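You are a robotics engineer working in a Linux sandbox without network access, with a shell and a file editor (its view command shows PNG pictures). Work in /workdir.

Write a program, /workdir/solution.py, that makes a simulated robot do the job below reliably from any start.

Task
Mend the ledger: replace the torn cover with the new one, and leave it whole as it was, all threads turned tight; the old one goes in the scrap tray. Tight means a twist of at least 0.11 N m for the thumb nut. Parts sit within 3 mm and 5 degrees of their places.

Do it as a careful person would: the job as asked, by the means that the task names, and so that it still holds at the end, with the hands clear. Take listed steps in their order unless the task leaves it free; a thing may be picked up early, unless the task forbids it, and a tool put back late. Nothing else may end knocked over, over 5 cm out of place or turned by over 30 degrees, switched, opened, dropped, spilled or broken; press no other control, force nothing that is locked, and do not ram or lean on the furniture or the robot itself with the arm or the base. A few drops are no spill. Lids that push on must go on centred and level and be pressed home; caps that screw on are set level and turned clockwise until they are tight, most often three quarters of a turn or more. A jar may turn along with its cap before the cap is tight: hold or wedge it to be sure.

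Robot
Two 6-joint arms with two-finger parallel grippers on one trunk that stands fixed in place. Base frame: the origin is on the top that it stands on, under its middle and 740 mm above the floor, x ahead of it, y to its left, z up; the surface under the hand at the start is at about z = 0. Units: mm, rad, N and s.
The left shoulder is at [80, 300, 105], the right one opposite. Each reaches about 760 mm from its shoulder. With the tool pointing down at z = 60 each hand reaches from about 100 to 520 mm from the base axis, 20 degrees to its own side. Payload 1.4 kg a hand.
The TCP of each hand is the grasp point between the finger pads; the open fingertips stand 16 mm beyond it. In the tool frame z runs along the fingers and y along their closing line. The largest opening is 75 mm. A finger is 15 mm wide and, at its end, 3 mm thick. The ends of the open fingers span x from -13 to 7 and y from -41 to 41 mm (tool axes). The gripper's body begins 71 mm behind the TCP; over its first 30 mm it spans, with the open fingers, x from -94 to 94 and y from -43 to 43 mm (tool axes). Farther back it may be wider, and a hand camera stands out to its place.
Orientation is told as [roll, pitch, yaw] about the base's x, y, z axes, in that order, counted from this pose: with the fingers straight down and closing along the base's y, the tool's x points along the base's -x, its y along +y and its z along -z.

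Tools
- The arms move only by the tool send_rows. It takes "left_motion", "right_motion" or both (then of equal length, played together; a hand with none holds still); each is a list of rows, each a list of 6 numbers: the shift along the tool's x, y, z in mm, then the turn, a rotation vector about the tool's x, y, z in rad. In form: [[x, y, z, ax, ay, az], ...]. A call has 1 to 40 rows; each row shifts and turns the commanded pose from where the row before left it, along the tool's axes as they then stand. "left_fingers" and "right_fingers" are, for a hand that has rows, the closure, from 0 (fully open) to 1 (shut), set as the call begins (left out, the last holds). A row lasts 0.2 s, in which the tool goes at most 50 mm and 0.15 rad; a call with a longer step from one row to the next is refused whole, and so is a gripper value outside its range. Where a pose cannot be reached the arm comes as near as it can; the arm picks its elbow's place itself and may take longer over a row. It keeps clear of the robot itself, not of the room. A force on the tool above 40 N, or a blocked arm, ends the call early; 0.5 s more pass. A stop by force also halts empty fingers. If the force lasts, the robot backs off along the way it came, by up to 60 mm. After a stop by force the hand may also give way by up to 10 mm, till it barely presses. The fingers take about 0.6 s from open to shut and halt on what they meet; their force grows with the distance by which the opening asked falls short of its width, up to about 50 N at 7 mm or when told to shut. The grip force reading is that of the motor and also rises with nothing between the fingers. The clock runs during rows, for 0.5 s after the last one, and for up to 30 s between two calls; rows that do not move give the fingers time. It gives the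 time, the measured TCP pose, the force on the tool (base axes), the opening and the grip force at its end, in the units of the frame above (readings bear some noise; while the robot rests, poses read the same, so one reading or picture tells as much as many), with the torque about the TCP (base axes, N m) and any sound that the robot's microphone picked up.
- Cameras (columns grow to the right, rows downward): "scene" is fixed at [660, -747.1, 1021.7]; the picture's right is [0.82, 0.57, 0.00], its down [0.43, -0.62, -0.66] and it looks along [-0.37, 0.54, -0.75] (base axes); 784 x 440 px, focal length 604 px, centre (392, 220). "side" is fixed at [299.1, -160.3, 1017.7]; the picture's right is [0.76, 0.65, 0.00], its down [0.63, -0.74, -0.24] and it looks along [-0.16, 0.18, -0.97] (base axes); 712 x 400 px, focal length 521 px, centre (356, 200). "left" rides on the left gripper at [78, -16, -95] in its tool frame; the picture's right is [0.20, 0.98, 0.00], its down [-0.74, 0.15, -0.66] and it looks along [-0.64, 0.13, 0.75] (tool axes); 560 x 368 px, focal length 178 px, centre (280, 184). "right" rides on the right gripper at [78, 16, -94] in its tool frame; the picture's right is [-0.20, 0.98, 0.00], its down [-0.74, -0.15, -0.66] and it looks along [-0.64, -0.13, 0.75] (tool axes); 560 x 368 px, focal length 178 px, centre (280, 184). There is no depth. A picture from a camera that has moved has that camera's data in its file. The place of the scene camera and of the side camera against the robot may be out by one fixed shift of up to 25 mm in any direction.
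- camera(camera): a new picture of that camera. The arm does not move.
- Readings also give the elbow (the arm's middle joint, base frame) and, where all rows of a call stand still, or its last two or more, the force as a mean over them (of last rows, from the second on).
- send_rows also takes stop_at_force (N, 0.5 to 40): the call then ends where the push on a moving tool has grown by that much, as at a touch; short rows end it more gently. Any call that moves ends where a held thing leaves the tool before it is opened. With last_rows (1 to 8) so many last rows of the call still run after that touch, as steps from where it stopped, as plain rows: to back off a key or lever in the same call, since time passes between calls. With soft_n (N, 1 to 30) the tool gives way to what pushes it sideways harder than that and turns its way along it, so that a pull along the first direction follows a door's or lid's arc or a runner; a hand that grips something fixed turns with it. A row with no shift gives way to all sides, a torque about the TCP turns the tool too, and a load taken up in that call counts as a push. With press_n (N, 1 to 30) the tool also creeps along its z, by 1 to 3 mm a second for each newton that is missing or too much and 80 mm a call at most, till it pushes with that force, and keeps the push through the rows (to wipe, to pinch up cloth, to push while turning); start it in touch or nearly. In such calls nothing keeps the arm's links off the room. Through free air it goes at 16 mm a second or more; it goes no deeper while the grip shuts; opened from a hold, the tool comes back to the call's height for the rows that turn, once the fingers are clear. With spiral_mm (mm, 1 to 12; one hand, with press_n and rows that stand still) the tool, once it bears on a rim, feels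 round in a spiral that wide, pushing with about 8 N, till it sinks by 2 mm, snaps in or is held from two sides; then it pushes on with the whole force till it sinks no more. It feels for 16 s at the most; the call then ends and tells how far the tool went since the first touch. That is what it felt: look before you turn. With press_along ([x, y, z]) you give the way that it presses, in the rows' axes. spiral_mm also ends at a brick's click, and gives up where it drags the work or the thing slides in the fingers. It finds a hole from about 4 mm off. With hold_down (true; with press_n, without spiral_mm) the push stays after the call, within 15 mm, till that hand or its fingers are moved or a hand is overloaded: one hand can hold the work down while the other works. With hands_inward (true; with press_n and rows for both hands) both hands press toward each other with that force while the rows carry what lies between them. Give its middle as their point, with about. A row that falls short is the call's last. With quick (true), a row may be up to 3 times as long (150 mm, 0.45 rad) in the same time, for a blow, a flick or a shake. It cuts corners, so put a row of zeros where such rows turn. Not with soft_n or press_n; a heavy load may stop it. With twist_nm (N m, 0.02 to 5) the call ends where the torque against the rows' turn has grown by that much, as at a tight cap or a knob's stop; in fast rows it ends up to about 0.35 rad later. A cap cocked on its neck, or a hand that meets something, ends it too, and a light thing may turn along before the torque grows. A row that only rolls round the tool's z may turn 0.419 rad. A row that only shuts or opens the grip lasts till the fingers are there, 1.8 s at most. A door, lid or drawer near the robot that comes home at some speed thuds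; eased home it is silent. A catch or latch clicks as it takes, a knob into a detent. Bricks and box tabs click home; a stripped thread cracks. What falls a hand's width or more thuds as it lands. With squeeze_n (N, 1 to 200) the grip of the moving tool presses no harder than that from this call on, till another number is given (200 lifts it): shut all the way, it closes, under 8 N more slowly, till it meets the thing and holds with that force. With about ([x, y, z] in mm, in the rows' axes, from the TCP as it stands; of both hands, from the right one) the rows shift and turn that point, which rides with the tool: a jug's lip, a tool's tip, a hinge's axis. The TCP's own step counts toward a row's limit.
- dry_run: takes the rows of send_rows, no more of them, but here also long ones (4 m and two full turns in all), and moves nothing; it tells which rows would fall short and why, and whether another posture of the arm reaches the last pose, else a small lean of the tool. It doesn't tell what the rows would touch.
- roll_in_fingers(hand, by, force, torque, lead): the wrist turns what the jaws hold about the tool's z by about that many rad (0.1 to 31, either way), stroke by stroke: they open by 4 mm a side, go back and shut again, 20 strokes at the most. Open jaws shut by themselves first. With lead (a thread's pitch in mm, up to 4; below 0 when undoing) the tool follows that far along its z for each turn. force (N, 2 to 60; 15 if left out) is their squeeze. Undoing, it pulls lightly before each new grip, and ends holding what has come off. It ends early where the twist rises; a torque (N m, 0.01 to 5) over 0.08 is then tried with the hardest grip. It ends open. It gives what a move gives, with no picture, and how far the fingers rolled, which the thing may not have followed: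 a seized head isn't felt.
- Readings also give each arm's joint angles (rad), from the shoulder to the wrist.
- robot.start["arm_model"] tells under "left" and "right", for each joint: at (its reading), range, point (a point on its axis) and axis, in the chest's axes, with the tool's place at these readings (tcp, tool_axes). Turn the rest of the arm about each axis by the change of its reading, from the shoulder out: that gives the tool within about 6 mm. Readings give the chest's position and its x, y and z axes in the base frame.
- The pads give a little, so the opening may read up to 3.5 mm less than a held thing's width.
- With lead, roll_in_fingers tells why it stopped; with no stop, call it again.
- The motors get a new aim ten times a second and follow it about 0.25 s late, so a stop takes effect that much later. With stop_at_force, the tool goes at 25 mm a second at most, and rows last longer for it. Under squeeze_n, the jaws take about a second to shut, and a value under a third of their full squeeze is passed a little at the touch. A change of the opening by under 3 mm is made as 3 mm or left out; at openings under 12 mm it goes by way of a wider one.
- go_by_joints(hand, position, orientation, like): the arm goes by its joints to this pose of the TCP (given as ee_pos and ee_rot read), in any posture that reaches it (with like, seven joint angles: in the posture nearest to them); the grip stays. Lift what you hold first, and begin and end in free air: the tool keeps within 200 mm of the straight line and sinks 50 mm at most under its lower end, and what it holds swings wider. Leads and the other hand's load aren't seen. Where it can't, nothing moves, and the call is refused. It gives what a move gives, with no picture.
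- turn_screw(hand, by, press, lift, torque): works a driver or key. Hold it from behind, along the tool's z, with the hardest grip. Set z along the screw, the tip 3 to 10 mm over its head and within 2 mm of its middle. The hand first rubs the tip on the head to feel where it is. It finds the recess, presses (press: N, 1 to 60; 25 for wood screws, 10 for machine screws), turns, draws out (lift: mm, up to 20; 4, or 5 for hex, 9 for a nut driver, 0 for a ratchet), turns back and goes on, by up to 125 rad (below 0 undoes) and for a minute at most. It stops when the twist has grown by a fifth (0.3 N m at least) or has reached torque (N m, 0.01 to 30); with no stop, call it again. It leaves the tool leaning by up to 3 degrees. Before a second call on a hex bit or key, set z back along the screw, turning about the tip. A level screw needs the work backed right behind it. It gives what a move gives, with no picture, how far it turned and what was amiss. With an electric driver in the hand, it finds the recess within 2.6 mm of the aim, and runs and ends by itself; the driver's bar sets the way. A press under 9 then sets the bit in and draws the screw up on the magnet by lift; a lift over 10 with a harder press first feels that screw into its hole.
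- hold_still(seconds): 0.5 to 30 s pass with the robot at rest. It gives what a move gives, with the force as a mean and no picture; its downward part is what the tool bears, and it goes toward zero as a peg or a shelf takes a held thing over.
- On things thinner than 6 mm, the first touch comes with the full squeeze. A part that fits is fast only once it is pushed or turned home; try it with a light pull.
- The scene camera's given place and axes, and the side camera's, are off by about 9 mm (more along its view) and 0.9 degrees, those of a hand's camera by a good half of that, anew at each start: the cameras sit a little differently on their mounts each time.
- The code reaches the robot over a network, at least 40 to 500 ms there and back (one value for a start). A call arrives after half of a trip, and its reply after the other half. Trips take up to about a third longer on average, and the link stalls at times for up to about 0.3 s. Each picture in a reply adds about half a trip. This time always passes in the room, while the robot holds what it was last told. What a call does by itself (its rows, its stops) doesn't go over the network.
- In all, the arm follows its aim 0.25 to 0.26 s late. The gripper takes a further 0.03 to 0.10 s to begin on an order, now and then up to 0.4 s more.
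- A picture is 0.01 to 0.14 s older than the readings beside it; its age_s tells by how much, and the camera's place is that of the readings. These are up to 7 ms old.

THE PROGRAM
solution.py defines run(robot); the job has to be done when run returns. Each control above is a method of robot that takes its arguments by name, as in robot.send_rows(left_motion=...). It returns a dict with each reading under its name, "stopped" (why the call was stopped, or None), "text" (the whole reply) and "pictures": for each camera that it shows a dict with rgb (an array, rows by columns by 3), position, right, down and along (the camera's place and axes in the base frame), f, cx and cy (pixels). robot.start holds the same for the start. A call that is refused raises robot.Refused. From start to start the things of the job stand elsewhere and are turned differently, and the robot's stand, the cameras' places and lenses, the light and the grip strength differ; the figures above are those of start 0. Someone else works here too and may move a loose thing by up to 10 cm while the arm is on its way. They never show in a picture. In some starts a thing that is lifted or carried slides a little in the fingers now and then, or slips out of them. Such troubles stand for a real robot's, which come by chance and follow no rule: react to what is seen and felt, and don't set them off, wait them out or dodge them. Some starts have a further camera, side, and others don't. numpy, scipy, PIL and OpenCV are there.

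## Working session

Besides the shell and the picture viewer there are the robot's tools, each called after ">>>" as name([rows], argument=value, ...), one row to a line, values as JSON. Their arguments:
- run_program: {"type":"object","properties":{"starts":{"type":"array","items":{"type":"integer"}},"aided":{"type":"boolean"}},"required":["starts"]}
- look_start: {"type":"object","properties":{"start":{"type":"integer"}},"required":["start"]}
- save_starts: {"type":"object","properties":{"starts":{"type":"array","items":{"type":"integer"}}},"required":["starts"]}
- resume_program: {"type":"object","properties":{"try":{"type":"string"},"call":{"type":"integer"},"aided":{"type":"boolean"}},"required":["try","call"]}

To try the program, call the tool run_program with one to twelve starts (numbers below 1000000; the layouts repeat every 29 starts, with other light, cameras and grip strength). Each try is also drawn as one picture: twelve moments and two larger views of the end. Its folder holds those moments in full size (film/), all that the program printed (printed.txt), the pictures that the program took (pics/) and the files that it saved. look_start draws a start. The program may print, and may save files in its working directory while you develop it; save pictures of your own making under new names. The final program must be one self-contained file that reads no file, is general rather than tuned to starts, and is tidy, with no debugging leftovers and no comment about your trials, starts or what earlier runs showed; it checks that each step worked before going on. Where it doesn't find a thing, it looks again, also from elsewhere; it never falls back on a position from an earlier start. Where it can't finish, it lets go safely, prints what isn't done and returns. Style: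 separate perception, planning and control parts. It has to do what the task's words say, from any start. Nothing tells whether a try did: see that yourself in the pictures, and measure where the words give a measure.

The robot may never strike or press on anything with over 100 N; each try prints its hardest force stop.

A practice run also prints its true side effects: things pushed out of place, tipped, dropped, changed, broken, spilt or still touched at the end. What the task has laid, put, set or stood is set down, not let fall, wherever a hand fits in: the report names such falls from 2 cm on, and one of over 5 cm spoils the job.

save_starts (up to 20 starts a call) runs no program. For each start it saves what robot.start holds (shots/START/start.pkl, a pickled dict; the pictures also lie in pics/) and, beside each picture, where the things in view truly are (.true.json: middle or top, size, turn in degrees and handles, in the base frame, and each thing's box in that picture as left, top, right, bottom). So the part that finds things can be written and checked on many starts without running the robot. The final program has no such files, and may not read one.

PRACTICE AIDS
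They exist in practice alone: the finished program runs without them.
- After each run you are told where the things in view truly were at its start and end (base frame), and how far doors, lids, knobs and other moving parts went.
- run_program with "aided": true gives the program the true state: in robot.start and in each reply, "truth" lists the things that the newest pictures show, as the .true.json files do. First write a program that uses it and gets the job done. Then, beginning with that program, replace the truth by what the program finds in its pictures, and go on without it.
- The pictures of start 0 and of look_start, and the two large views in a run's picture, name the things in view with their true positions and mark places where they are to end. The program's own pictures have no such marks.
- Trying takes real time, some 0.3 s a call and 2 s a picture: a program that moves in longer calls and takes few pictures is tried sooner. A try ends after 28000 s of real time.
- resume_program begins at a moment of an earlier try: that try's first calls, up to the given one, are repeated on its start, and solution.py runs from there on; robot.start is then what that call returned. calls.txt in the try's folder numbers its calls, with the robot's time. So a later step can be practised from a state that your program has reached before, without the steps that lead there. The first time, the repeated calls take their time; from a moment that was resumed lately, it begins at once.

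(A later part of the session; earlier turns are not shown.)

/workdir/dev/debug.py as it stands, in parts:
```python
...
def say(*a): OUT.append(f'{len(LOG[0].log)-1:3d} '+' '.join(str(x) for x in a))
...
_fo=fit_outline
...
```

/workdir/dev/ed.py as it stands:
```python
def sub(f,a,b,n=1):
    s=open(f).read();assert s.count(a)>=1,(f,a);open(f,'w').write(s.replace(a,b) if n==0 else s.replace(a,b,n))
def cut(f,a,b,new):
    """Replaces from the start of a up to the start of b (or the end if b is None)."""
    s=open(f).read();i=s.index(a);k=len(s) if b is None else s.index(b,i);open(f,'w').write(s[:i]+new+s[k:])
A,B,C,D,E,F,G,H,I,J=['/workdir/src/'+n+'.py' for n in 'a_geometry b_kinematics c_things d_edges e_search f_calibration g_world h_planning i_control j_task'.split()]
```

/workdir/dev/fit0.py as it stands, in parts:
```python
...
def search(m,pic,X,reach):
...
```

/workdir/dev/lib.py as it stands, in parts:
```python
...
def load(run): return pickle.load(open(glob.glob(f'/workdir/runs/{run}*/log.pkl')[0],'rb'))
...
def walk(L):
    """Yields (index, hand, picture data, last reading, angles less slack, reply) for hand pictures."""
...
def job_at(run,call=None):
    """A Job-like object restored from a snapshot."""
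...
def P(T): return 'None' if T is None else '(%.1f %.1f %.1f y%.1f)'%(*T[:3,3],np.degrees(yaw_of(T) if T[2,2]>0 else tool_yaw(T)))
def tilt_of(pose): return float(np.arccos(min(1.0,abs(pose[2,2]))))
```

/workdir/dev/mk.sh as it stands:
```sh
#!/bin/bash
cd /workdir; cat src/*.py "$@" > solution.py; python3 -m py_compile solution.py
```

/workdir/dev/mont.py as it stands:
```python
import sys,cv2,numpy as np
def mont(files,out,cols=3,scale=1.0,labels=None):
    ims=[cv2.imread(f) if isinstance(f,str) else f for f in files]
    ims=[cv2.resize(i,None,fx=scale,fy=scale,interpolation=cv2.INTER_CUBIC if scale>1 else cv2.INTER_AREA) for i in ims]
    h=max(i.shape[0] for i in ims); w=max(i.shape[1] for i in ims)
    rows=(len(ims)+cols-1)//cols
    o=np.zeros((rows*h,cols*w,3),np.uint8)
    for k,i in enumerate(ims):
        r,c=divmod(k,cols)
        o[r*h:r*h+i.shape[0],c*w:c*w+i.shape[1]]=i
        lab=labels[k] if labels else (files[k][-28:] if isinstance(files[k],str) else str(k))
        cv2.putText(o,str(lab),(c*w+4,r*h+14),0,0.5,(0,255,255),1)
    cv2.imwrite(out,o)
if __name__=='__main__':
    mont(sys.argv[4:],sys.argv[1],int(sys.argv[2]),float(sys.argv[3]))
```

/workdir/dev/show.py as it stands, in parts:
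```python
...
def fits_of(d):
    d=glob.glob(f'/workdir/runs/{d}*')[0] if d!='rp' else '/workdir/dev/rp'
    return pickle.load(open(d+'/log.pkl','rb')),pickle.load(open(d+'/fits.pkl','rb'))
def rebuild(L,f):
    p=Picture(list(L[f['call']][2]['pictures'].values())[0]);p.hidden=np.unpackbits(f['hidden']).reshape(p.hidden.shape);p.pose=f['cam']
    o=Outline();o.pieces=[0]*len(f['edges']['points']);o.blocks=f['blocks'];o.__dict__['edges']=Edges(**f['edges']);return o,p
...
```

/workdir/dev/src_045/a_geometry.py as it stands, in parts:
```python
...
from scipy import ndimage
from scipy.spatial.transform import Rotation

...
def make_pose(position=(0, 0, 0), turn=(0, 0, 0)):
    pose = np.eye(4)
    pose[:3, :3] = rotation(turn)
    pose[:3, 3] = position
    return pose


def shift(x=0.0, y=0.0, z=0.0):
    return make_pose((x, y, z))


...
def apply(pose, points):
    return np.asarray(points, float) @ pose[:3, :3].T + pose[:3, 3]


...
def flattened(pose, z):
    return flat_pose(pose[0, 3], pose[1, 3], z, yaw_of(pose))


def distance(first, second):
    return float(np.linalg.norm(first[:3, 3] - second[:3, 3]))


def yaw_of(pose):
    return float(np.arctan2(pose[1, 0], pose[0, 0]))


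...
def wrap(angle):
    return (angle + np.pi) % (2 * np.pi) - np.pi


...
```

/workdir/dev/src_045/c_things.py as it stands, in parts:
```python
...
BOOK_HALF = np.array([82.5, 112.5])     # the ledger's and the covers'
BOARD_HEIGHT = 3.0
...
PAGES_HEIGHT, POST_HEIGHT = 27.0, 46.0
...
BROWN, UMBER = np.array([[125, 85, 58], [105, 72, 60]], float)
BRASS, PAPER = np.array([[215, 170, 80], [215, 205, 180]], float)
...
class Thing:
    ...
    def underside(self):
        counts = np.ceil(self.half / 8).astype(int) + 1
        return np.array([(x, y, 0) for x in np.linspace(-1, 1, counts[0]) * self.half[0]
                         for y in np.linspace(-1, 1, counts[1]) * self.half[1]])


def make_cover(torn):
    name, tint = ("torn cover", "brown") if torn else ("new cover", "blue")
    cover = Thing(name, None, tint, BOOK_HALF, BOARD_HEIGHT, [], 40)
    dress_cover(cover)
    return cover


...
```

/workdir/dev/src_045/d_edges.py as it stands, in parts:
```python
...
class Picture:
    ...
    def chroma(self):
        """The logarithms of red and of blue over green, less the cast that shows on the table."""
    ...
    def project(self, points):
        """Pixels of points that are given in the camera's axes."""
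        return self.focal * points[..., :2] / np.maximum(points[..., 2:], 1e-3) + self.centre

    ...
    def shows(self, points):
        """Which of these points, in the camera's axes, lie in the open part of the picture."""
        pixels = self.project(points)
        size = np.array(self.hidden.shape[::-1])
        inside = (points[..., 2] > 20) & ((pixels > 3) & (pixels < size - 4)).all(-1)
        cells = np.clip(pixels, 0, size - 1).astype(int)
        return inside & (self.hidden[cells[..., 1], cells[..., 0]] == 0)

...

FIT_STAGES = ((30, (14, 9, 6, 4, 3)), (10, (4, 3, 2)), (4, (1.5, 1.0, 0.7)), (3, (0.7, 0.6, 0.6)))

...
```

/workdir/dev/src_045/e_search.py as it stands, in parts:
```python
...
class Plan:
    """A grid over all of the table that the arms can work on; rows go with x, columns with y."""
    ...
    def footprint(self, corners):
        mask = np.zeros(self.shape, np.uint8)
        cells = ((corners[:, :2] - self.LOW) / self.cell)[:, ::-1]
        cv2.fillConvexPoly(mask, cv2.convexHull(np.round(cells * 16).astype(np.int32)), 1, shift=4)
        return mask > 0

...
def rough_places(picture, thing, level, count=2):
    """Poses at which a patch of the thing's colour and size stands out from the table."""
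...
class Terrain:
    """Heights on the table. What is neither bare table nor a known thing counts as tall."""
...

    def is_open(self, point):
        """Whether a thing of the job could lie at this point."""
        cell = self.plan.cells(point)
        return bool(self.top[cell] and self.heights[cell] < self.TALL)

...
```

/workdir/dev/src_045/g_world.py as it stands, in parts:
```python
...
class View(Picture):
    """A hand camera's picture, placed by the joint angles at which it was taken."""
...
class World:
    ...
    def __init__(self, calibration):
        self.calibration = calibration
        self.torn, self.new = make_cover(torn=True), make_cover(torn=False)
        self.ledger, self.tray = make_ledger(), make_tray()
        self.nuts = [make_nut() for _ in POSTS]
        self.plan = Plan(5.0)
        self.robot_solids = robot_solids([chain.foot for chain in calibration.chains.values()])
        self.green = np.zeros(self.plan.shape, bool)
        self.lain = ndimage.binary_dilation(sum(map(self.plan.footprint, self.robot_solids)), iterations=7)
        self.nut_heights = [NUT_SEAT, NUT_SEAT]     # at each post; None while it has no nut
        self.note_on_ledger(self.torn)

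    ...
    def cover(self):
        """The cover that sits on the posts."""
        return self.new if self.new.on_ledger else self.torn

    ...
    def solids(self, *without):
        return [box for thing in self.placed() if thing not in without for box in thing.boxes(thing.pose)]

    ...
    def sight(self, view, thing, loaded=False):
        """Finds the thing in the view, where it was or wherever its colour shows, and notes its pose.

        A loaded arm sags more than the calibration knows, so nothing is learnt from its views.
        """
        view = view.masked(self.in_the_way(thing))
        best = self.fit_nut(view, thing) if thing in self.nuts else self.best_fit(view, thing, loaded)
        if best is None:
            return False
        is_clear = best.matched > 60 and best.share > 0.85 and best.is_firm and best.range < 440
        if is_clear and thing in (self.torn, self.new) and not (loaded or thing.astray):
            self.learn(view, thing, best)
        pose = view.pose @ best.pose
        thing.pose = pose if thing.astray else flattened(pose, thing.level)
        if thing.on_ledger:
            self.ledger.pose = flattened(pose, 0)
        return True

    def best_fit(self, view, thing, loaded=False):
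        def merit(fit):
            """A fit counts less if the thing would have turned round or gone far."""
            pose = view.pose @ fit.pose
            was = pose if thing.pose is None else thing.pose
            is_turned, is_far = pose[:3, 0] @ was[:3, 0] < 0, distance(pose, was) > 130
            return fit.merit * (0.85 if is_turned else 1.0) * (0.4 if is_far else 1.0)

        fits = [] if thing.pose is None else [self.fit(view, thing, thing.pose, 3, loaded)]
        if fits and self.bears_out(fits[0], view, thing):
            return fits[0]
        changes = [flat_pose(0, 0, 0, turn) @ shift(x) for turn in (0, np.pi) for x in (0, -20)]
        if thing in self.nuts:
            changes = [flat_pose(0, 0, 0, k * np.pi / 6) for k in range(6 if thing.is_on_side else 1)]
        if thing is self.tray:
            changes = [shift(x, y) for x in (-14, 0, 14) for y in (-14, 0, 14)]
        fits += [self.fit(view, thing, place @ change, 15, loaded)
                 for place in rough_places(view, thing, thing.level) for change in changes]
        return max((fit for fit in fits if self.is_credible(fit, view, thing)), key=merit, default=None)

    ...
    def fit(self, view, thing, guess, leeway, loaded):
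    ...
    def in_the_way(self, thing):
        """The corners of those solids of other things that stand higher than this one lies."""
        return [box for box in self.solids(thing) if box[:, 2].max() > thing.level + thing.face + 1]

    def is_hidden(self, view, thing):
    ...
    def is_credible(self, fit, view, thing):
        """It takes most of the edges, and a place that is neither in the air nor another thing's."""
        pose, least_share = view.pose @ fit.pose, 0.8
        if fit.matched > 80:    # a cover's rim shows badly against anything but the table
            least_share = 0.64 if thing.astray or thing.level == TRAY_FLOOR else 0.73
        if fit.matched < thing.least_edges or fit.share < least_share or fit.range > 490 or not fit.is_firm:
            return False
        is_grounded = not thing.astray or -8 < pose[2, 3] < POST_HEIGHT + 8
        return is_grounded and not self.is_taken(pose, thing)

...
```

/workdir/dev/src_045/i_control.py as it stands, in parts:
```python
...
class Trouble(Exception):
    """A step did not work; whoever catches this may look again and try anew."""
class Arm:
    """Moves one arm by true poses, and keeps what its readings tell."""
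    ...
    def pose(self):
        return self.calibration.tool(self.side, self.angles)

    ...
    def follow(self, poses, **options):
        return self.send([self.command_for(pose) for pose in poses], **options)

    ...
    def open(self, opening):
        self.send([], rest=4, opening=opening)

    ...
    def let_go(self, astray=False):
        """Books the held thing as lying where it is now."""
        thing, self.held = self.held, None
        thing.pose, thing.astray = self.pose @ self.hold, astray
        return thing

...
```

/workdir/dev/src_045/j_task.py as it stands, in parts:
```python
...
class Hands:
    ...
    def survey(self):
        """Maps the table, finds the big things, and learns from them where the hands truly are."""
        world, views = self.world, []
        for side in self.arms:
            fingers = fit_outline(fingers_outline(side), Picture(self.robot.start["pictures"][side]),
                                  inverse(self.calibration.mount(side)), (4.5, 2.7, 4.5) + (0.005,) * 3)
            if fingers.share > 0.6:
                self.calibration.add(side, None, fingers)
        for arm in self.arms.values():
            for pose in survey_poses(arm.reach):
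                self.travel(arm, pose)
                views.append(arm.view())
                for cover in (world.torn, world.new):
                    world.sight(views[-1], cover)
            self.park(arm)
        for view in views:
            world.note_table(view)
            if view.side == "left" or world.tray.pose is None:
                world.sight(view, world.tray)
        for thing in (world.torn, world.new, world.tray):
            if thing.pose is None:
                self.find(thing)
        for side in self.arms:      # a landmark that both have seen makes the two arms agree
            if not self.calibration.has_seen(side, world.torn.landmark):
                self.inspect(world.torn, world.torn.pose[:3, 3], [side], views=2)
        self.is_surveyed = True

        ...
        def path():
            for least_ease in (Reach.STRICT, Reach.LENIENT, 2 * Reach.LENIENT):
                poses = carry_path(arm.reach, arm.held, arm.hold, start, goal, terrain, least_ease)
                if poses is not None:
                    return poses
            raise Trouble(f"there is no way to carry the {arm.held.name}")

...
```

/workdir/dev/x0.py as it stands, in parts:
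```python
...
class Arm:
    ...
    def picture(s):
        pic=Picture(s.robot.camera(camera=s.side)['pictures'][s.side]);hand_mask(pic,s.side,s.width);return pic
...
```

```bash
cd /workdir && grep -vE "settled" runs/046_start159/trace.txt | awk '$1>=140 && $1<=200' | cut -c1-230
```

```text
141 held thumb nut [0.7 -0.2 -1.0 | 0.0 0.1 -0.0] <277 150 56 y-148 t1> <387 133 0 y132 t0>
143 held thumb nut [0.5 -0.1 -0.1 | 0.0 -0.9 -0.0] <455 142 11 y161 t1> <387 133 0 y132 t0>
143 == set_down t=441 left 42
145   send l {'stop_at_force': 4} (450.6 140.8 17.9 y26.5 t0.7) lag [-0.5 1.1 0.1 | -0.4 -0.1 -0.5] F [-0.2 -1.1  0.1] M [-0.02  0.   -0.02] w 22.9 STOP row 6 (left hand): the force on the tool changed by as much as w
146   send l {'opening': 42} (450.3 141.0 18.9 y26.5 t0.9) lag [-0.4 1.7 -0.9 | -0.4 0.0 -0.6] F [-1.76  0.44 -0.25] M [ 0.03 -0.03  0.  ] w 41.8 
148 sight l thumb nut True  (450.6 140.5 0.0 y26.5 t0.0) 22/0.96 <457 143 0 y164 t0> <387 133 0 y132 t0>
148 STEP scrap_torn_cover at call 148
148 == scrap_torn_cover t=448
148 == find t=448 scrap tray
148   reset [-0.7 0.6 -1.4 | -0.2 -0.1 -0.4]
151 sight l scrap tray True  (299.2 294.2 0.0 y89.5 t0.0) 62/1.00 <305 295 0 y90 t0>
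151 == bring_cover t=452 torn cover
151 plan ('left', '-90', '(299.2 290.2 4.0 y89.5 t0.0)', True) 0.1s
151 == close_in t=452 left torn cover
152   send l {'opening': 46.0} (203.1 152.4 82.7 y-3.1 t0.4) lag [-0.6 1.6 -0.8 | -0.0 0.4 0.1] F [ 1.24 -0.69  0.71] M [-0.01 -0.01 -0.04] w 45.8 
154 sight l torn cover True  (198.1 82.2 27.0 y87.4 t0.0) 111/1.00 <205 83 27 y88 t0>
156 sight l torn cover True  (198.3 81.9 27.0 y87.4 t0.0) 105/0.98 <205 83 27 y88 t0>
159   send l {'opening': 0} (201.1 152.1 46.6 y-2.4 t0.3) lag [-0.2 1.2 -1.4 | -0.2 0.1 0.1] F [0.33 0.02 0.67] M [ 0.1   0.   -0.04] w 25.5 
159 == carry t=463 left
161 held torn cover [0.6 -0.1 0.6 | 0.3 0.3 0.0] <204 84 57 y88 t0>
162 !! trouble the torn cover slipped from the left hand
162 == clear_hands t=469
163   send l {'opening': 42} (251.5 253.3 75.9 y-1.3 t0.7) lag [0.2 -0.1 -0.0 | -0.0 0.1 0.1] F [-0.41  0.03 -0.16] M [ 0.02  0.03 -0.03] w 41.8 
164 STEP scrap_torn_cover at call 164
164 == find t=472 torn cover
164   reset [0.7 0.2 2.4 | -0.1 0.3 0.0]
167 sight l torn cover False   31/0.72 28/0.36 31/0.36 32/0.25 17/0.23 60/0.36 69/0.32 49/0.31 29/0.25 
169 sight l torn cover True  (238.1 165.2 35.1 y85.4 t18.0) 81/0.70 46/0.37 37/0.31 22/0.23 20/0.21 <244 162 16 y90 t16>
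169 STEP scrap_torn_cover at call 169
169 == scrap_torn_cover t=480
169 == find t=480 scrap tray
171 sight l scrap tray True  (298.9 294.1 0.0 y89.5 t0.0) 50/1.00 <305 295 0 y90 t0>
171 == bring_cover t=484 torn cover
171 plan ('left', '-90', '(298.9 290.1 4.0 y89.5 t0.0)', True) 0.1s
171 == close_in t=484 left torn cover
172   send l {'opening': 46.0} (243.5 238.0 82.0 y-3.7 t17.8) lag [0.1 0.7 -0.3 | -0.1 0.2 -0.3] F [1.67 0.16 0.53] M [0.01 0.01 0.  ] w 45.8 
174 sight l torn cover False   21/0.50 13/0.33 22/0.37 28/0.30 34/0.32 15/0.48 6/0.67 9/0.21 10/0.15 
174 !! trouble the torn cover is not where it was
174 == clear_hands t=488
175   send l {'opening': 45.8} (243.4 238.0 60.5 y-3.8 t17.9) lag [0.0 0.3 -2.2 | -0.1 -0.1 -0.2] F [ 0.03 -0.08  0.5 ] M [0.02 0.   0.04] w 45.8 
176 STEP scrap_torn_cover at call 176
176 == find t=491 torn cover
178 sight l torn cover False   67/0.75 95/0.49 88/0.45 58/0.60 80/0.55 16/0.31 13/0.25 22/0.34 44/0.57 
180 sight l torn cover False   23/0.74 65/0.46 31/0.27 56/0.56 44/0.51 
184 sight l torn cover False   64/0.71 26/0.29 24/0.21 51/0.40 41/0.32 17/0.65 30/0.55 61/0.56 73/0.65 
186 sight l torn cover False   40/0.28 38/0.29 40/0.31 16/0.17 21/0.20 
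188 sight l torn cover False   25/0.35 
190 sight l torn cover False   36/0.75 70/0.62 51/0.45 48/0.35 27/0.54 66/0.39 67/0.50 16/0.29 20/0.19 
193 sight l torn cover False   33/0.29 94/0.50 93/0.48 93/0.58 82/0.62 14/0.40 14/0.40 35/0.56 37/0.69 
195 sight l torn cover False   23/0.74 80/0.65 41/0.32 45/0.55 33/0.40 
198 sight r torn cover False   0/0.00 25/0.46 30/0.46 23/0.43 20/0.28 
200 sight r torn cover False   0/0.00 
```

View /workdir/runs/046_start159/film.png

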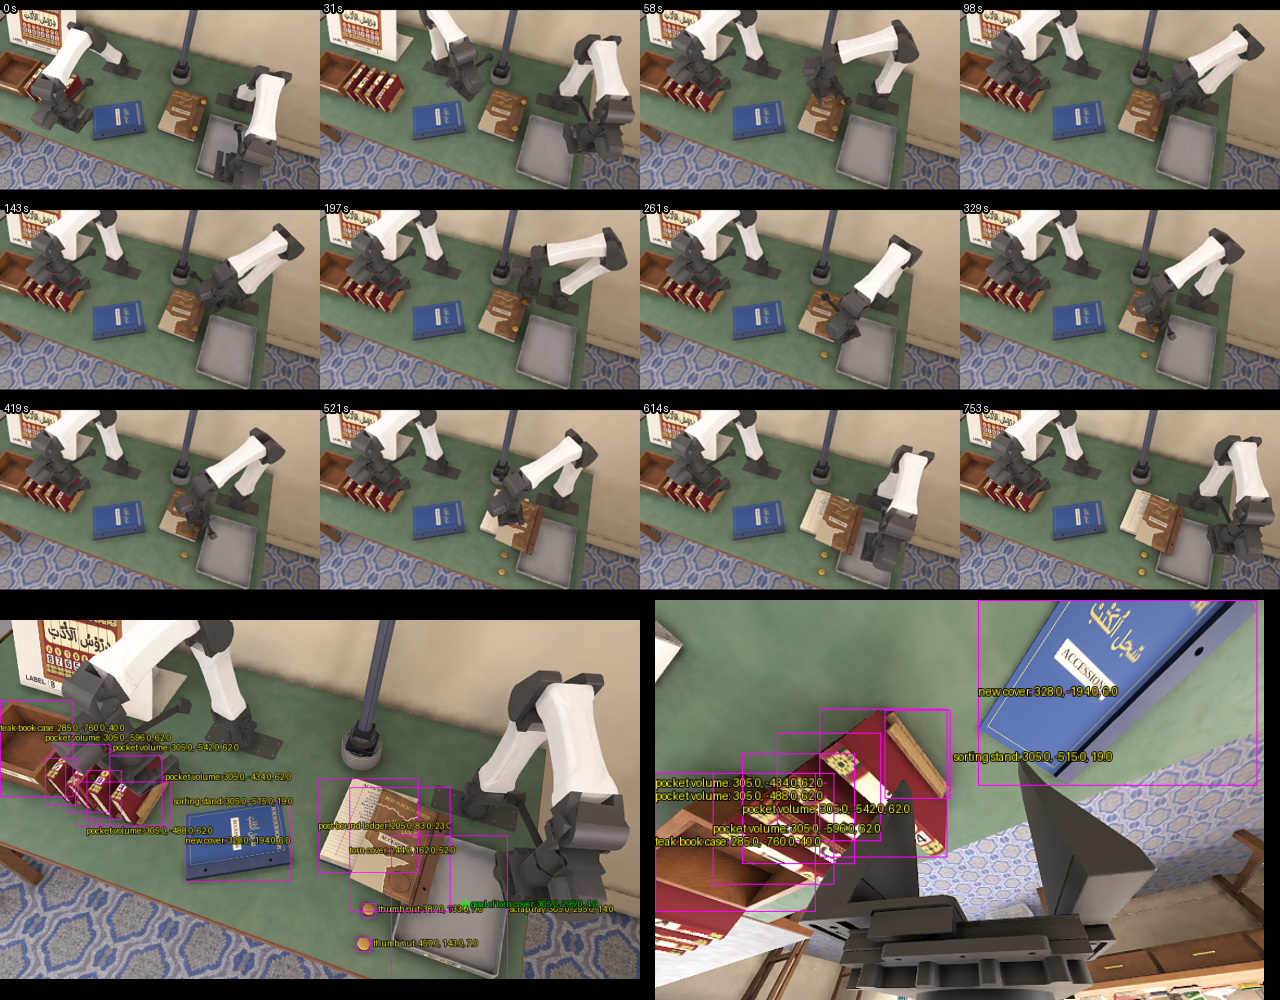

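```bash
cd /workdir/dev && python show.py 046_start159 167 169 174 178 184 193 && grep -vE "settled|send" ../runs/046_start159/trace.txt | awk '$1>200 && $1<=240' | cut -c1-200
```

```text
203 sight l torn cover False   23/0.92 59/0.39 72/0.40 48/0.49 52/0.58 35/0.43 48/0.33 67/0.48 49/0.48 
205 sight l torn cover False   2/0.10 8/0.18 18/0.29 34/0.35 15/0.19 56/0.51 63/0.42 66/0.56 74/0.44 
207 sight l torn cover False   25/0.28 
209 sight l torn cover False   51/0.66 19/0.66 29/0.49 45/0.63 49/0.56 
211 sight l torn cover False   23/0.40 48/0.25 62/0.32 26/0.28 29/0.27 88/0.46 66/0.47 72/0.46 63/0.40 
214 sight r torn cover False   0/0.00 
216 sight r torn cover False   25/0.69 100/0.63 76/0.53 88/0.47 54/0.40 
218 sight r torn cover True  (317.2 -193.6 4.0 y29.7 t4.6) 32/1.00 95/0.68 84/0.89 95/0.68 47/0.41 <244 162 16 y90 t16>
220 sight r torn cover False   68/0.64 
222 sight r torn cover True  (317.4 -197.3 -0.4 y27.5 t5.9) 93/0.75 <244 162 16 y90 t16>
222 STEP scrap_torn_cover at call 222
222 == scrap_torn_cover t=582
222 == find t=582 scrap tray
225 sight l scrap tray False   51/0.80 51/0.80 51/0.80 51/0.80 51/0.80 51/0.80 51/0.80 51/0.80 51/0.80 51/0.80 2/0.04 2/0.04 4/0.09 4/0.09 2/0.04 2/0.04 2/0.05 2/0.05 1/0.03 
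227 sight l scrap tray True  (299.3 293.6 0.0 y89.4 t0.0) 61/0.97 <305 295 0 y90 t0>
227 == bring_cover t=594 torn cover
227 plan None 0.1s
227 plan None 0.1s
227 == slide_cover t=594 torn cover
227 !! trouble no hand can bring the torn cover to its place
227 == clear_hands t=594
228 STEP scrap_torn_cover at call 228
228 == find t=596 torn cover
231 sight r torn cover False   90/0.87 
233 sight r torn cover True  (317.3 -197.3 -0.6 y27.5 t5.8) 94/0.77 <244 162 16 y90 t16>
233 STEP scrap_torn_cover at call 233
233 == scrap_torn_cover t=607
233 == find t=607 scrap tray
236 sight l scrap tray False   51/0.80 51/0.80 51/0.80 51/0.80 51/0.80 51/0.80 51/0.80 51/0.80 51/0.80 51/0.80 3/0.05 5/0.11 3/0.07 3/0.05 1/0.02 1/0.02 3/0.08 1/0.03 1/0.03 
238 sight l scrap tray True  (299.3 293.2 0.0 y89.4 t0.0) 63/0.98 <305 295 0 y90 t0>
238 == bring_cover t=619 torn cover
238 plan None 0.1s
238 plan None 0.1s
238 == slide_cover t=619 torn cover
238 !! trouble no hand can bring the torn cover to its place
238 == clear_hands t=619
239 STEP scrap_torn_cover at call 239
239 == find t=621 torn cover
```

View /workdir/view/m.png

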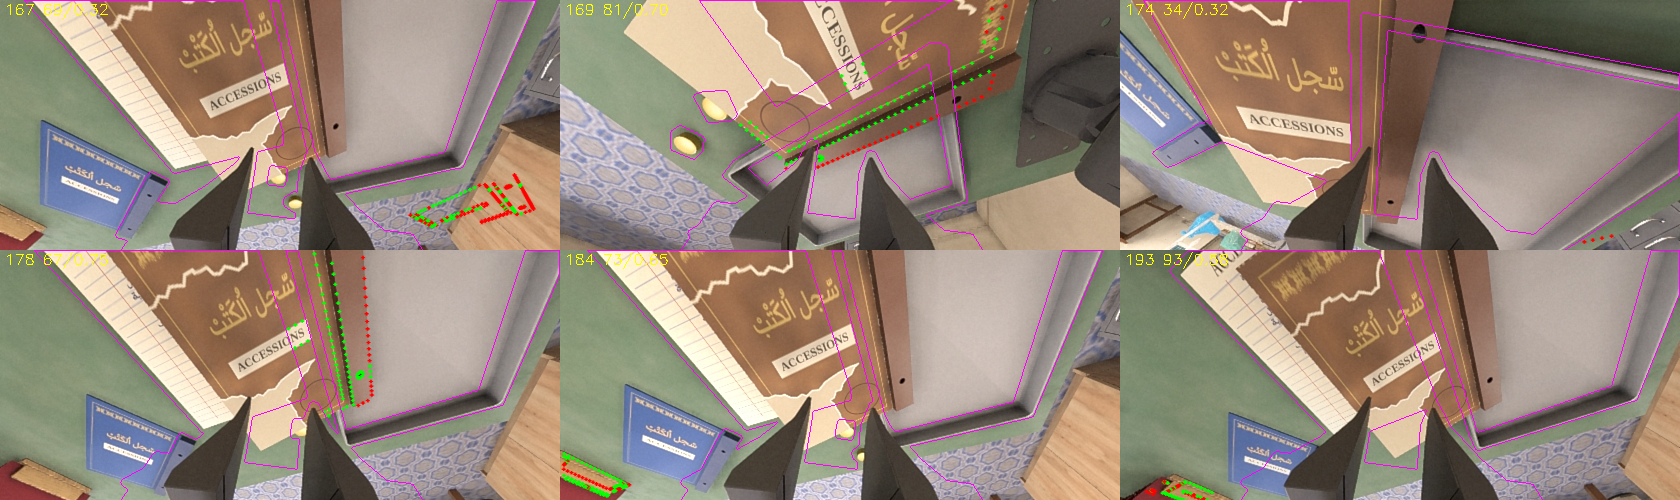

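```bash
cd /workdir && python - <<'E'
import sys;sys.path.insert(0,'dev')
from ed import *
sub(G,'''        """The corners of those solids of other things that stand higher than this one lies."""
        return [box for box in self.solids(thing) if box[:, 2].max() > thing.level + thing.face + 1]
''','''        """The corners of the solids that stand higher than this thing lies; a fallen cover lies on top."""
        if thing.astray and thing in self.covers:
            return []
        return [box for box in self.solids(thing) if box[:, 2].max() > thing.level + thing.face + 1]
''')
sub(G,'''        self.torn, self.new = make_cover(torn=True), make_cover(torn=False)
''','''        self.covers = self.torn, self.new = make_cover(torn=True), make_cover(torn=False)
''')
sub(G,'''thing in (self.torn, self.new) and not (loaded''','''thing in self.covers and not (loaded''')
sub(J,'''for cover in (world.torn, world.new):''','''for cover in world.covers:''')
sub(G,'''        fits += [self.fit(view, thing, place @ change, 15, loaded)
''','''        if thing in self.covers and thing.astray:
            changes += [change @ make_pose((0, 0, 15), (0, slant, 0))
                        for change in changes for slant in (-0.25, 0, 0.25)]
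        fits += [self.fit(view, thing, place @ change, 15, loaded)
''')
sub(G,'''        is_grounded = not thing.astray or -8 < pose[2, 3] < POST_HEIGHT + 8
''','''        if thing in self.covers and shows_blue(view, fit.pose) != (thing.tint == "blue"):
            return False
        is_grounded = not thing.astray or -8 < pose[2, 3] < POST_HEIGHT + 12
''')
sub(D,'''FIT_STAGES = (''','''def shows_blue(picture, cover):
    """Whether the face of a cover that has this pose in the camera's axes is more blue than red."""
    places = np.linspace(-0.9, 0.9, 15)
    points = apply(cover, [(*BOOK_HALF * (x, y), BOARD_HEIGHT) for x in places for y in places])
    columns, rows = picture.project(points[picture.shows(points)]).astype(int).T
    return bool(2 * (picture.chroma[rows, columns] @ (-1, 1) > 0.1).sum() > len(rows))


FIT_STAGES = (''')
E
cd dev && cat > q42.py <<'E'
from lib import *
run,call=sys.argv[1],int(sys.argv[2]);name=sys.argv[3];last_call=int(sys.argv[4])
j=job_at(run,call);w=j.world;L=load(run);t=getattr(w,name);p0=t.pose.copy();print(P(p0),t.level,t.astray)
F=[];_fo=fit_outline
def fit_outline(*a):
    f=_fo(*a);F.append(f);return f
for i,h,d,last,q,r in walk(L):
    if not call<i<=last_call: continue
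    for seq in(0,1):
        if seq==0: keep=t.pose;t.pose=p0.copy()
        else: t.pose=keep
        F.clear();t0=time.time();v=View(d,h,q,last[h+'_gripper_width'],j.calibration);ok=w.sight(v,t)
        print(i,h[0],ok,P(t.pose) if ok else '','t%.1f'%np.degrees(tilt_of(t.pose)) if ok else '',' '.join('%d/%.2f'%(f.matched,f.share) for f in sorted(F,key=lambda f:-f.merit)[:3]),'%.1fs'%(time.time()-t0),end='  ||  ' if seq==0 else '\n')
E
python q42.py 046_start159 164 torn 222
```

```text
(250.5 183.7 4.0 y88.7) 4.0 True
167 l False    0.7s  ||  167 l False    0.7s
169 l True (237.6 161.7 41.8 y88.1) t17.6  0.7s  ||  169 l True (237.6 161.7 41.8 y88.1) t17.6  0.7s
171 l False    0.7s  ||  171 l True (237.9 158.3 42.5 y89.2) t16.7  0.0s
174 l False    0.7s  ||  174 l True (237.9 159.2 46.0 y89.5) t16.7  0.8s
178 l False    0.8s  ||  178 l True (237.5 159.7 46.3 y89.2) t16.3  0.8s
180 l False    0.4s  ||  180 l True (237.3 159.3 46.0 y89.2) t16.5  0.0s
184 l False    0.7s  ||  184 l True (237.7 159.3 46.2 y89.3) t16.3  0.7s
186 l False    0.7s  ||  186 l True (237.0 159.2 46.0 y89.3) t16.5  0.7s
188 l True (238.3 159.4 46.5 y89.2) t15.9  0.0s  ||  188 l True (238.3 159.4 46.6 y89.2) t16.0  0.0s
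190 l True (243.5 164.0 37.4 y88.3) t12.8  0.4s  ||  190 l True (237.5 158.4 46.3 y89.1) t16.3  0.4s
193 l False    0.8s  ||  193 l True (237.5 159.7 46.1 y89.2) t16.5  0.8s
195 l False    0.4s  ||  195 l True (237.1 158.8 46.1 y89.3) t16.6  0.0s
198 r False    0.3s  ||  198 r False    0.3s
200 r False    0.1s  ||  200 r False    0.1s
203 l False    0.6s  ||  203 l True (237.3 158.5 41.3 y89.0) t16.7  0.0s
205 l False    0.6s  ||  205 l True (238.4 159.3 46.0 y89.3) t16.0  0.6s
207 l True (237.9 158.8 46.8 y89.3) t16.1  0.8s  ||  207 l True (237.9 158.8 46.8 y89.3) t16.2  0.0s
209 l True (237.6 158.6 47.0 y88.8) t15.8  0.4s  ||  209 l True (237.6 158.5 47.2 y88.8) t15.9  0.4s
211 l False    0.8s  ||  211 l True (237.5 159.4 45.8 y89.4) t17.0  0.8s
214 r False    0.1s  ||  214 r False    0.1s
216 r False    0.8s  ||  216 r True (237.6 160.0 46.2 y88.9) t15.9  0.8s
218 r False    0.4s  ||  218 r False    0.4s
220 r False    0.1s  ||  220 r False    0.1s
222 r False    0.1s  ||  222 r False    0.1s
```

```bash
cd /workdir/dev && cat > slips.py <<'E'
"""From-scratch search for slipped covers on logged views."""
from lib import *
import re,os
def cases():
    for d in sorted(glob.glob('/workdir/runs/0[3-9]*_start*')):
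        if not os.path.exists(d+'/trace.txt') or not os.path.exists(d+'/snap.pkl'): continue
        T=open(d+'/trace.txt').read().split('\n')
        if 'at call 0' not in ''.join(T[:3]): continue
        for k,l in enumerate(T):
            m=re.search(r'!! trouble the (torn|new) cover slipped',l)
            if m:
                s=next((x for x in T[k:] if 'STEP' in x),None)
                if s is None: continue
                call=int(s.split()[-1]);e=next((int(x.split()[0]) for x in T[k:] if '== carry' in x),call+50)
                yield os.path.basename(d),call,m.group(1),e
def one(c):
    run,call,name,end=c
    try: j=job_at(run,call)
    except Exception as e: return f'{run} skip {e!r}',0,0,0,0
    w=j.world;L=load(run);t=getattr(w,name);p0=t.pose.copy()
    views=[(i,View(d,h,q,last[h+'_gripper_width'],j.calibration),r) for i,h,d,last,q,r in walk(L) if call<i<=end]
    tr=[x for i,v,r in views for x in r.get('truth',[]) if x['name']==name+' cover']
    if not tr: return f'{run} no truth',0,0,0,0
    tr=tr[0];res={};t0=time.time()
    for i,v,r in views:
        t.pose=p0.copy();res[i]=t.pose if w.sight(v,t) else None;res[i]=None if res[i] is None else t.pose
    dt=(time.time()-t0)/len(views)
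    good=[p for p in res.values() if p is not None and abs(wrap(yaw_of(p)-np.radians(tr['yaw'])))<.04 and abs(np.degrees(tilt_of(p))-tr['tilt'])<2 and np.hypot(*(p[:2,3]-tr['centre'][:2]))<25]
    out=f"{run} {name} p0 {P(p0)} true {tr['centre']} y{tr['yaw']} t{tr['tilt']} {dt:.1f}s: "
    if not good: return out+'NONE GOOD '+' '.join(P(p) for p in res.values()),0,0,len(views),0
    ref=min(good,key=lambda p:sum(distance(p,q) for q in good));n=[0,0,0,0]
    for i,v,r in views:
        f=w.fit(v,t,ref,3,False);vis=f.matched>60 and f.share>.66 and f.range<490
        if res[i] is None: out+=' %d'%i if vis else '';n[2 if vis else 3]+=1
        elif distance(res[i],ref)<6.5 and abs(wrap(yaw_of(res[i])-yaw_of(ref)))<.05: out+=' +';n[0]+=1
        else: out+=' %d!%.0f/%.0f'%(i,distance(res[i],ref),np.degrees(wrap(yaw_of(res[i])-yaw_of(ref))));n[1]+=1
    return (out,*n)
if __name__=='__main__':
    from multiprocessing import Pool
    tot=np.zeros(4,int)
    with Pool(2) as Q:
        for o,*n in Q.imap(one,list(cases())): print(o,flush=True);tot+=n
    print('good, wrong, missed, not in view',tot)
E
time python slips.py
```

```text
037_start52 new p0 (227.9 -164.8 0.0 y-30.0) true [226.0, -162.0, 25.0] y-37.0 t8 0.8s:  + 206 + +
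037_start54 torn p0 (277.0 112.9 4.0 y88.9) true [277.0, 82.0, 44.0] y87.0 t12 0.9s: NONE GOOD None None None None
037_start54 new p0 (270.9 -237.3 0.0 y68.6) true [279.0, -266.0, 6.0] y65.0 t0 0.1s:  + + +
041_start108 torn p0 (297.5 143.7 27.0 y97.7) true [312.0, 142.0, 40.0] y97.0 t5 0.3s:  + + +
042_start116 torn p0 (340.0 119.1 27.0 y95.7) true [337.0, 91.0, 46.0] y97.0 t9 0.8s:  + 163 165
042_start137 new p0 (278.0 74.2 27.0 y91.6) true [285.0, 50.0, 33.0] y88.0 t0 0.5s:  + + + +
045_start156 torn p0 (239.2 54.1 27.0 y110.3) true [229.0, 57.0, 39.0] y111.0 t5 0.1s:  + + +
045_start156 new p0 (274.6 -232.9 0.0 y132.9) true [267.0, -242.0, 6.0] y145.0 t0 0.3s:  + + +
046_start159 torn p0 (250.5 183.7 4.0 y88.7) true [244.0, 162.0, 52.0] y90.0 t16 0.6s:  167 + 174 178 180 184 + 190!12/-1 193 195 205 + + 211
046_start166 new p0 (216.3 -118.2 0.0 y60.0) true [225.0, -118.0, 6.0] y60.0 t0 0.0s:  + + + +
good, wrong, missed, not in view [28  1 16 11]
real	0m22.560s
user	0m30.987s
sys	0m1.038s
```

```bash
cd /workdir && python - <<'E'
import sys;sys.path.insert(0,'dev')
from ed import *
sub(G,'''        if thing in self.covers and thing.astray:
            changes += [change @ make_pose((0, 0, 15), (0, slant, 0))
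                        for change in changes for slant in (-0.25, 0, 0.25)]
        fits += [self.fit(view, thing, place @ change, 15, loaded)
                 for place in rough_places(view, thing, thing.level) for change in changes]
''','''        guesses = [place @ change for place in rough_places(view, thing, thing.level) for change in changes]
        if thing in self.covers and thing.astray:
            terrain, steps = self.terrain(thing), (-20, 0, 20)
            guesses += [thing.pose @ shift(x, y) for x in steps for y in steps]
            guesses = [terrain.resting(thing, guess) for guess in guesses]
        fits += [self.fit(view, thing, guess, 15, loaded) for guess in guesses]
''')
sub(E,'''    def is_open(self, point):''','''    def resting(self, cover, pose):
        """The pose that a cover takes, on what is under it, when it falls at this pose's place."""
        flat = flattened(pose, 0)
        cells = self.plan.footprint(apply(flat, cover.underside())) & (self.heights < self.TALL)
        places = (self.plan.places[cells] - flat[:2, 3]) @ flat[:2, :2]
        plane = linprog((10, 0, 1), -np.c_[places, np.ones(len(places))], -self.heights[cells],
                        bounds=((-0.4, 0.4), (-0.4, 0.4), (0, None))).x
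        return flat @ make_pose((0, 0, plane[2]), np.arctan((plane[1], -plane[0], 0)))

    def is_open(self, point):''')
sub(A,'from scipy.spatial.transform','from scipy.optimize import linprog\nfrom scipy.spatial.transform')
E
cd dev; time python slips.py
```

```text
037_start52 new p0 (227.9 -164.8 0.0 y-30.0) true [226.0, -162.0, 25.0] y-37.0 t8 0.5s:  + + + +
037_start54 torn p0 (277.0 112.9 4.0 y88.9) true [277.0, 82.0, 44.0] y87.0 t12 0.6s:  + + + +
037_start54 new p0 (270.9 -237.3 0.0 y68.6) true [279.0, -266.0, 6.0] y65.0 t0 0.1s:  + + + +
041_start108 torn p0 (297.5 143.7 27.0 y97.7) true [312.0, 142.0, 40.0] y97.0 t5 0.2s:  + + +
042_start116 torn p0 (340.0 119.1 27.0 y95.7) true [337.0, 91.0, 46.0] y97.0 t9 0.5s:  + + + +
042_start137 new p0 (278.0 74.2 27.0 y91.6) true [285.0, 50.0, 33.0] y88.0 t0 0.5s:  + + + +
045_start156 torn p0 (239.2 54.1 27.0 y110.3) true [229.0, 57.0, 39.0] y111.0 t5 0.1s:  + + +
045_start156 new p0 (274.6 -232.9 0.0 y132.9) true [267.0, -242.0, 6.0] y145.0 t0 0.2s:  + + +
046_start159 torn p0 (250.5 183.7 4.0 y88.7) true [244.0, 162.0, 52.0] y90.0 t16 0.4s:  + + + + + + + + + + 193!12/-0 + + + + + +
046_start166 new p0 (216.3 -118.2 0.0 y60.0) true [225.0, -118.0, 6.0] y60.0 t0 0.0s:  + + + +
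good, wrong, missed, not in view [49  1  0  6]
real	0m15.115s
user	0m22.370s
sys	0m0.533s
```

```bash
cd /workdir/dev && cat > q43.py <<'E'
from show import *
import os,collections
def share(picture,cover):
    places=np.linspace(-.9,.9,15);points=apply(cover,[(*BOOK_HALF*(x,y),3) for x in places for y in places])
    c,r=picture.project(points[picture.shows(points)]).astype(int).T
    return (picture.chroma[r,c]@(-1,1)>.1).mean() if len(r) else -1,len(r)
def one(d):
    L,F=fits_of(d);by=collections.defaultdict(list);out=[]
    for f in F:
        n=len(f['edges']['points'])
        if n>200 and f['call']>0 and f['share']>.8 and f['matched']>40:
            torn=np.allclose(f['edges']['contrast'][0],(BRASS-BROWN)/np.linalg.norm(BRASS-BROWN));by[(f['call'],torn)].append(f)
    for (c,torn),fs in by.items():
        f=max(fs,key=lambda f:f['matched']*f['share']**2);o,p=rebuild(L,f);out.append((d,c,torn,*share(p,f['pose']),f['matched'],f['share']))
    return out
from multiprocessing import Pool
with Pool(2) as Q: R=[r for o in Q.map(one,[os.path.basename(d) for d in sorted(glob.glob('/workdir/runs/04[1256]_*'))]) for r in o]
print(len(R))
print('torn, most blue');[print(r) for r in sorted([r for r in R if r[2]],key=lambda r:-r[3])[:12]]
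print('new, least blue');[print(r) for r in sorted([r for r in R if not r[2]],key=lambda r:r[3])[:25]]
T=Terrain(Plan(5.),np.zeros(Plan(5.).shape,bool),np.zeros(Plan(5.).shape,bool),[]);print(T.resting(make_cover(True),shift(2000,0,0)))
E
time python q43.py; cd ..; cat > dev/res.py <<'E'
RESUME=('046_start159',164)
STOP[0]=lambda job,st: st[0].__name__=='fit_new_cover'
E
dev/mk.sh dev/debug.py dev/res.py
```

```text
3358
torn, most blue
('046_start159', 218, True, np.float64(0.9388888888888889), 180, 84, np.float64(0.8936170212765957))
('046_start159', 253, True, np.float64(0.8841463414634146), 164, 88, np.float64(0.8461538461538461))
('046_start159', 264, True, np.float64(0.8841463414634146), 164, 89, np.float64(0.8557692307692307))
('046_start159', 275, True, np.float64(0.8795180722891566), 166, 89, np.float64(0.8476190476190476))
('046_start159', 286, True, np.float64(0.8795180722891566), 166, 88, np.float64(0.8380952380952381))
('046_start159', 231, True, np.float64(0.8780487804878049), 164, 90, np.float64(0.8653846153846154))
('046_start159', 242, True, np.float64(0.8780487804878049), 164, 89, np.float64(0.8557692307692307))
('041_start100', 4, True, np.float64(0.0), 192, 124, np.float64(0.992))
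('041_start100', 6, True, np.float64(0.0), 191, 136, np.float64(0.9577464788732394))
('041_start100', 8, True, np.float64(0.0), 183, 149, np.float64(0.9675324675324676))
('041_start100', 10, True, np.float64(0.0), 186, 113, np.float64(0.9658119658119658))
('041_start100', 15, True, np.float64(0.0), 187, 167, np.float64(0.9766081871345029))
new, least blue
('045_start145', 6, False, np.float64(0.49056603773584906), 53, 45, np.float64(0.8823529411764706))
('042_start116', 6, False, np.float64(0.5), 62, 54, np.float64(0.8852459016393442))
('046_start168', 8, False, np.float64(0.7171717171717171), 99, 69, np.float64(0.8961038961038961))
('041_start96', 19, False, np.float64(0.7596153846153846), 104, 85, np.float64(0.8854166666666666))
('041_start110', 8, False, np.float64(0.7619047619047619), 63, 50, np.float64(0.847457627118644))
('041_start88', 19, False, np.float64(0.7711864406779662), 118, 100, np.float64(0.9345794392523364))
('045_start154', 19, False, np.float64(0.7850467289719626), 107, 88, np.float64(0.8979591836734694))
('042_start116', 10, False, np.float64(0.7857142857142857), 56, 48, np.float64(0.9795918367346939))
('042_start123', 6, False, np.float64(0.8), 65, 45, np.float64(0.9782608695652174))
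('045_start146', 19, False, np.float64(0.8048780487804879), 123, 109, np.float64(0.956140350877193))
('042_start131', 362, False, np.float64(0.8076923076923077), 156, 118, np.float64(0.9291338582677166))
('046_start158', 19, False, np.float64(0.8145161290322581), 124, 95, np.float64(0.95))
('041_start100', 19, False, np.float64(0.8161764705882353), 136, 104, np.float64(0.8888888888888888))
('046_start167', 205, False, np.float64(0.8203592814371258), 167, 116, np.float64(0.928))
('045_start145', 8, False, np.float64(0.8205128205128205), 117, 92, np.float64(0.9019607843137255))
('046_start157', 19, False, np.float64(0.8214285714285714), 140, 126, np.float64(1.0))
('046_start162', 19, False, np.float64(0.8269230769230769), 104, 96, np.float64(0.8888888888888888))
('042_start123', 10, False, np.float64(0.8285714285714286), 140, 78, np.float64(0.8041237113402062))
('041_start91', 10, False, np.float64(0.8333333333333334), 90, 62, np.float64(0.8493150684931506))
('046_start160', 377, False, np.float64(0.834319526627219), 169, 153, np.float64(0.9386503067484663))
('042_start116', 432, False, np.float64(0.8352272727272727), 176, 145, np.float64(0.9797297297297297))
('041_start96', 207, False, np.float64(0.8353658536585366), 164, 102, np.float64(0.864406779661017))
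('041_start109', 185, False, np.float64(0.8355263157894737), 152, 107, np.float64(0.9727272727272728))
('042_start128', 19, False, np.float64(0.8357142857142857), 140, 124, np.float64(1.0))
('042_start119', 187, False, np.float64(0.8376623376623377), 154, 118, np.float64(1.0))
[[   0.93   -0.07    0.36 2000.  ]
 [  -0.07    0.93    0.36    0.  ]
 [  -0.36   -0.36    0.86    0.  ]
 [   0.      0.      0.      1.  ]]
real	0m12.350s
user	0m16.847s
sys	0m5.102s
```

>>> resume_program(try="046_start159", call=164, aided=true)

```text
start 159: the program ran to its end; ended at 525 s after 37 calls; force stops 0; side effects: none; picture: runs/047_start159/film.png
truly, at the start (base frame, mm): post-bound ledger middle [206.0, 76.0, 23.0], turned 89.0 degrees; new cover middle [328.0, -194.0, 6.0], turned 30.0 degrees; thumb nut middle [278.0, 144.0, 46.0], turned 89.0 degrees; thumb nut middle [138.0, 147.0, 46.0], turned 89.0 degrees; torn cover middle [206.0, 76.0, 33.0], turned 89.0 degrees; scrap top [305.0, 295.0, 4.0], turned 90.0 degrees; scrap tray middle [305.0, 295.0, 14.0], turned 90.0 degrees; pocket volume middle [305.0, -434.0, 62.0], turned 90.0 degrees; pocket volume middle [305.0, -488.0, 62.0], turned 90.0 degrees; sorting stand middle [305.0, -515.0, 19.0], turned 90.0 degrees; pocket volume middle [305.0, -542.0, 62.0], turned -90.0 degrees; pocket volume middle [305.0, -596.0, 62.0], turned 90.0 degrees
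truly, at the end (base frame, mm): post-bound ledger middle [205.0, 83.0, 23.0], turned 88.0 degrees; new cover middle [328.0, -194.0, 6.0], turned 30.0 degrees; thumb nut middle [457.0, 143.0, 7.0], turned 164.0 degrees; thumb nut middle [387.0, 133.0, 7.0], turned 132.0 degrees; torn cover middle [303.0, 291.0, 10.0], turned 90.0 degrees; scrap top [305.0, 295.0, 4.0], turned 90.0 degrees; pocket volume middle [305.0, -434.0, 62.0], turned 90.0 degrees; scrap tray middle [305.0, 295.0, 14.0], turned 90.0 degrees; pocket volume middle [305.0, -488.0, 62.0], turned 90.0 degrees; pocket volume middle [305.0, -542.0, 62.0], turned -90.0 degrees; sorting stand middle [305.0, -515.0, 19.0], turned 90.0 degrees; pocket volume middle [305.0, -596.0, 62.0], turned 90.0 degrees; teak book case middle [285.0, -760.0, 40.0], turned 90.0 degrees
the torn cover is not where it was
Not done: the new cover is not on the ledger; the thumb nuts are not both tight on the new cover
calls 38 sim 524 real 42 troubles 1
```

```bash
cd /workdir && python - <<'E'
import sys;sys.path.insert(0,'dev')
from ed import *
sub(D,'''    return bool(2 * (picture.chroma[rows, columns] @ (-1, 1) > 0.1).sum() > len(rows))''','''    return bool(3 * (picture.chroma[rows, columns] @ (-1, 1) > 0.1).sum() > len(rows))''')
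sub(D,'''"""Whether the face of a cover that has this pose in the camera's axes is more blue than red."""''','''"""Whether a good part of a cover's face, at this pose in the camera's axes, is blue."""''')
E
cat > dev/drops.py <<'E'

# ---- development only: the test opens the fingers on the way ----
_glide=Arm.glide;DROPS=Counter();RNG=[None];CHANCE=dict(cover=.75,nut=.3);MOST=dict(cover=1,nut=2)
def glide(arm,poses,**k):
    if RNG[0] is None: RNG[0]=np.random.default_rng(int(np.asarray(LOG[0].start['pictures']['scene']['rgb']).sum()))
    if arm.held is not None and k.get('stride')==20:
        kind=arm.held.name.split()[-1]
        if DROPS[arm.held.name]<MOST[kind] and RNG[0].random()<CHANCE[kind]:
            DROPS[arm.held.name]+=1;n=RNG[0].integers(1,len(poses)+1);say('INJECT',arm.held.name,n,len(poses))
            if n>2: arm.follow(poses[:n-2],stride=20)
            arm.follow(poses[max(0,n-2):n],stride=20,opening=40)
            raise Trouble(f'the {arm.let_go(astray=True).name} slipped from the {arm.side} hand')
    return _glide(arm,poses,**k)
Arm.glide=glide
E
dev/mk.sh dev/debug.py dev/drops.py; awk 'length>110' src/*.py
```

```text
(no output)
```

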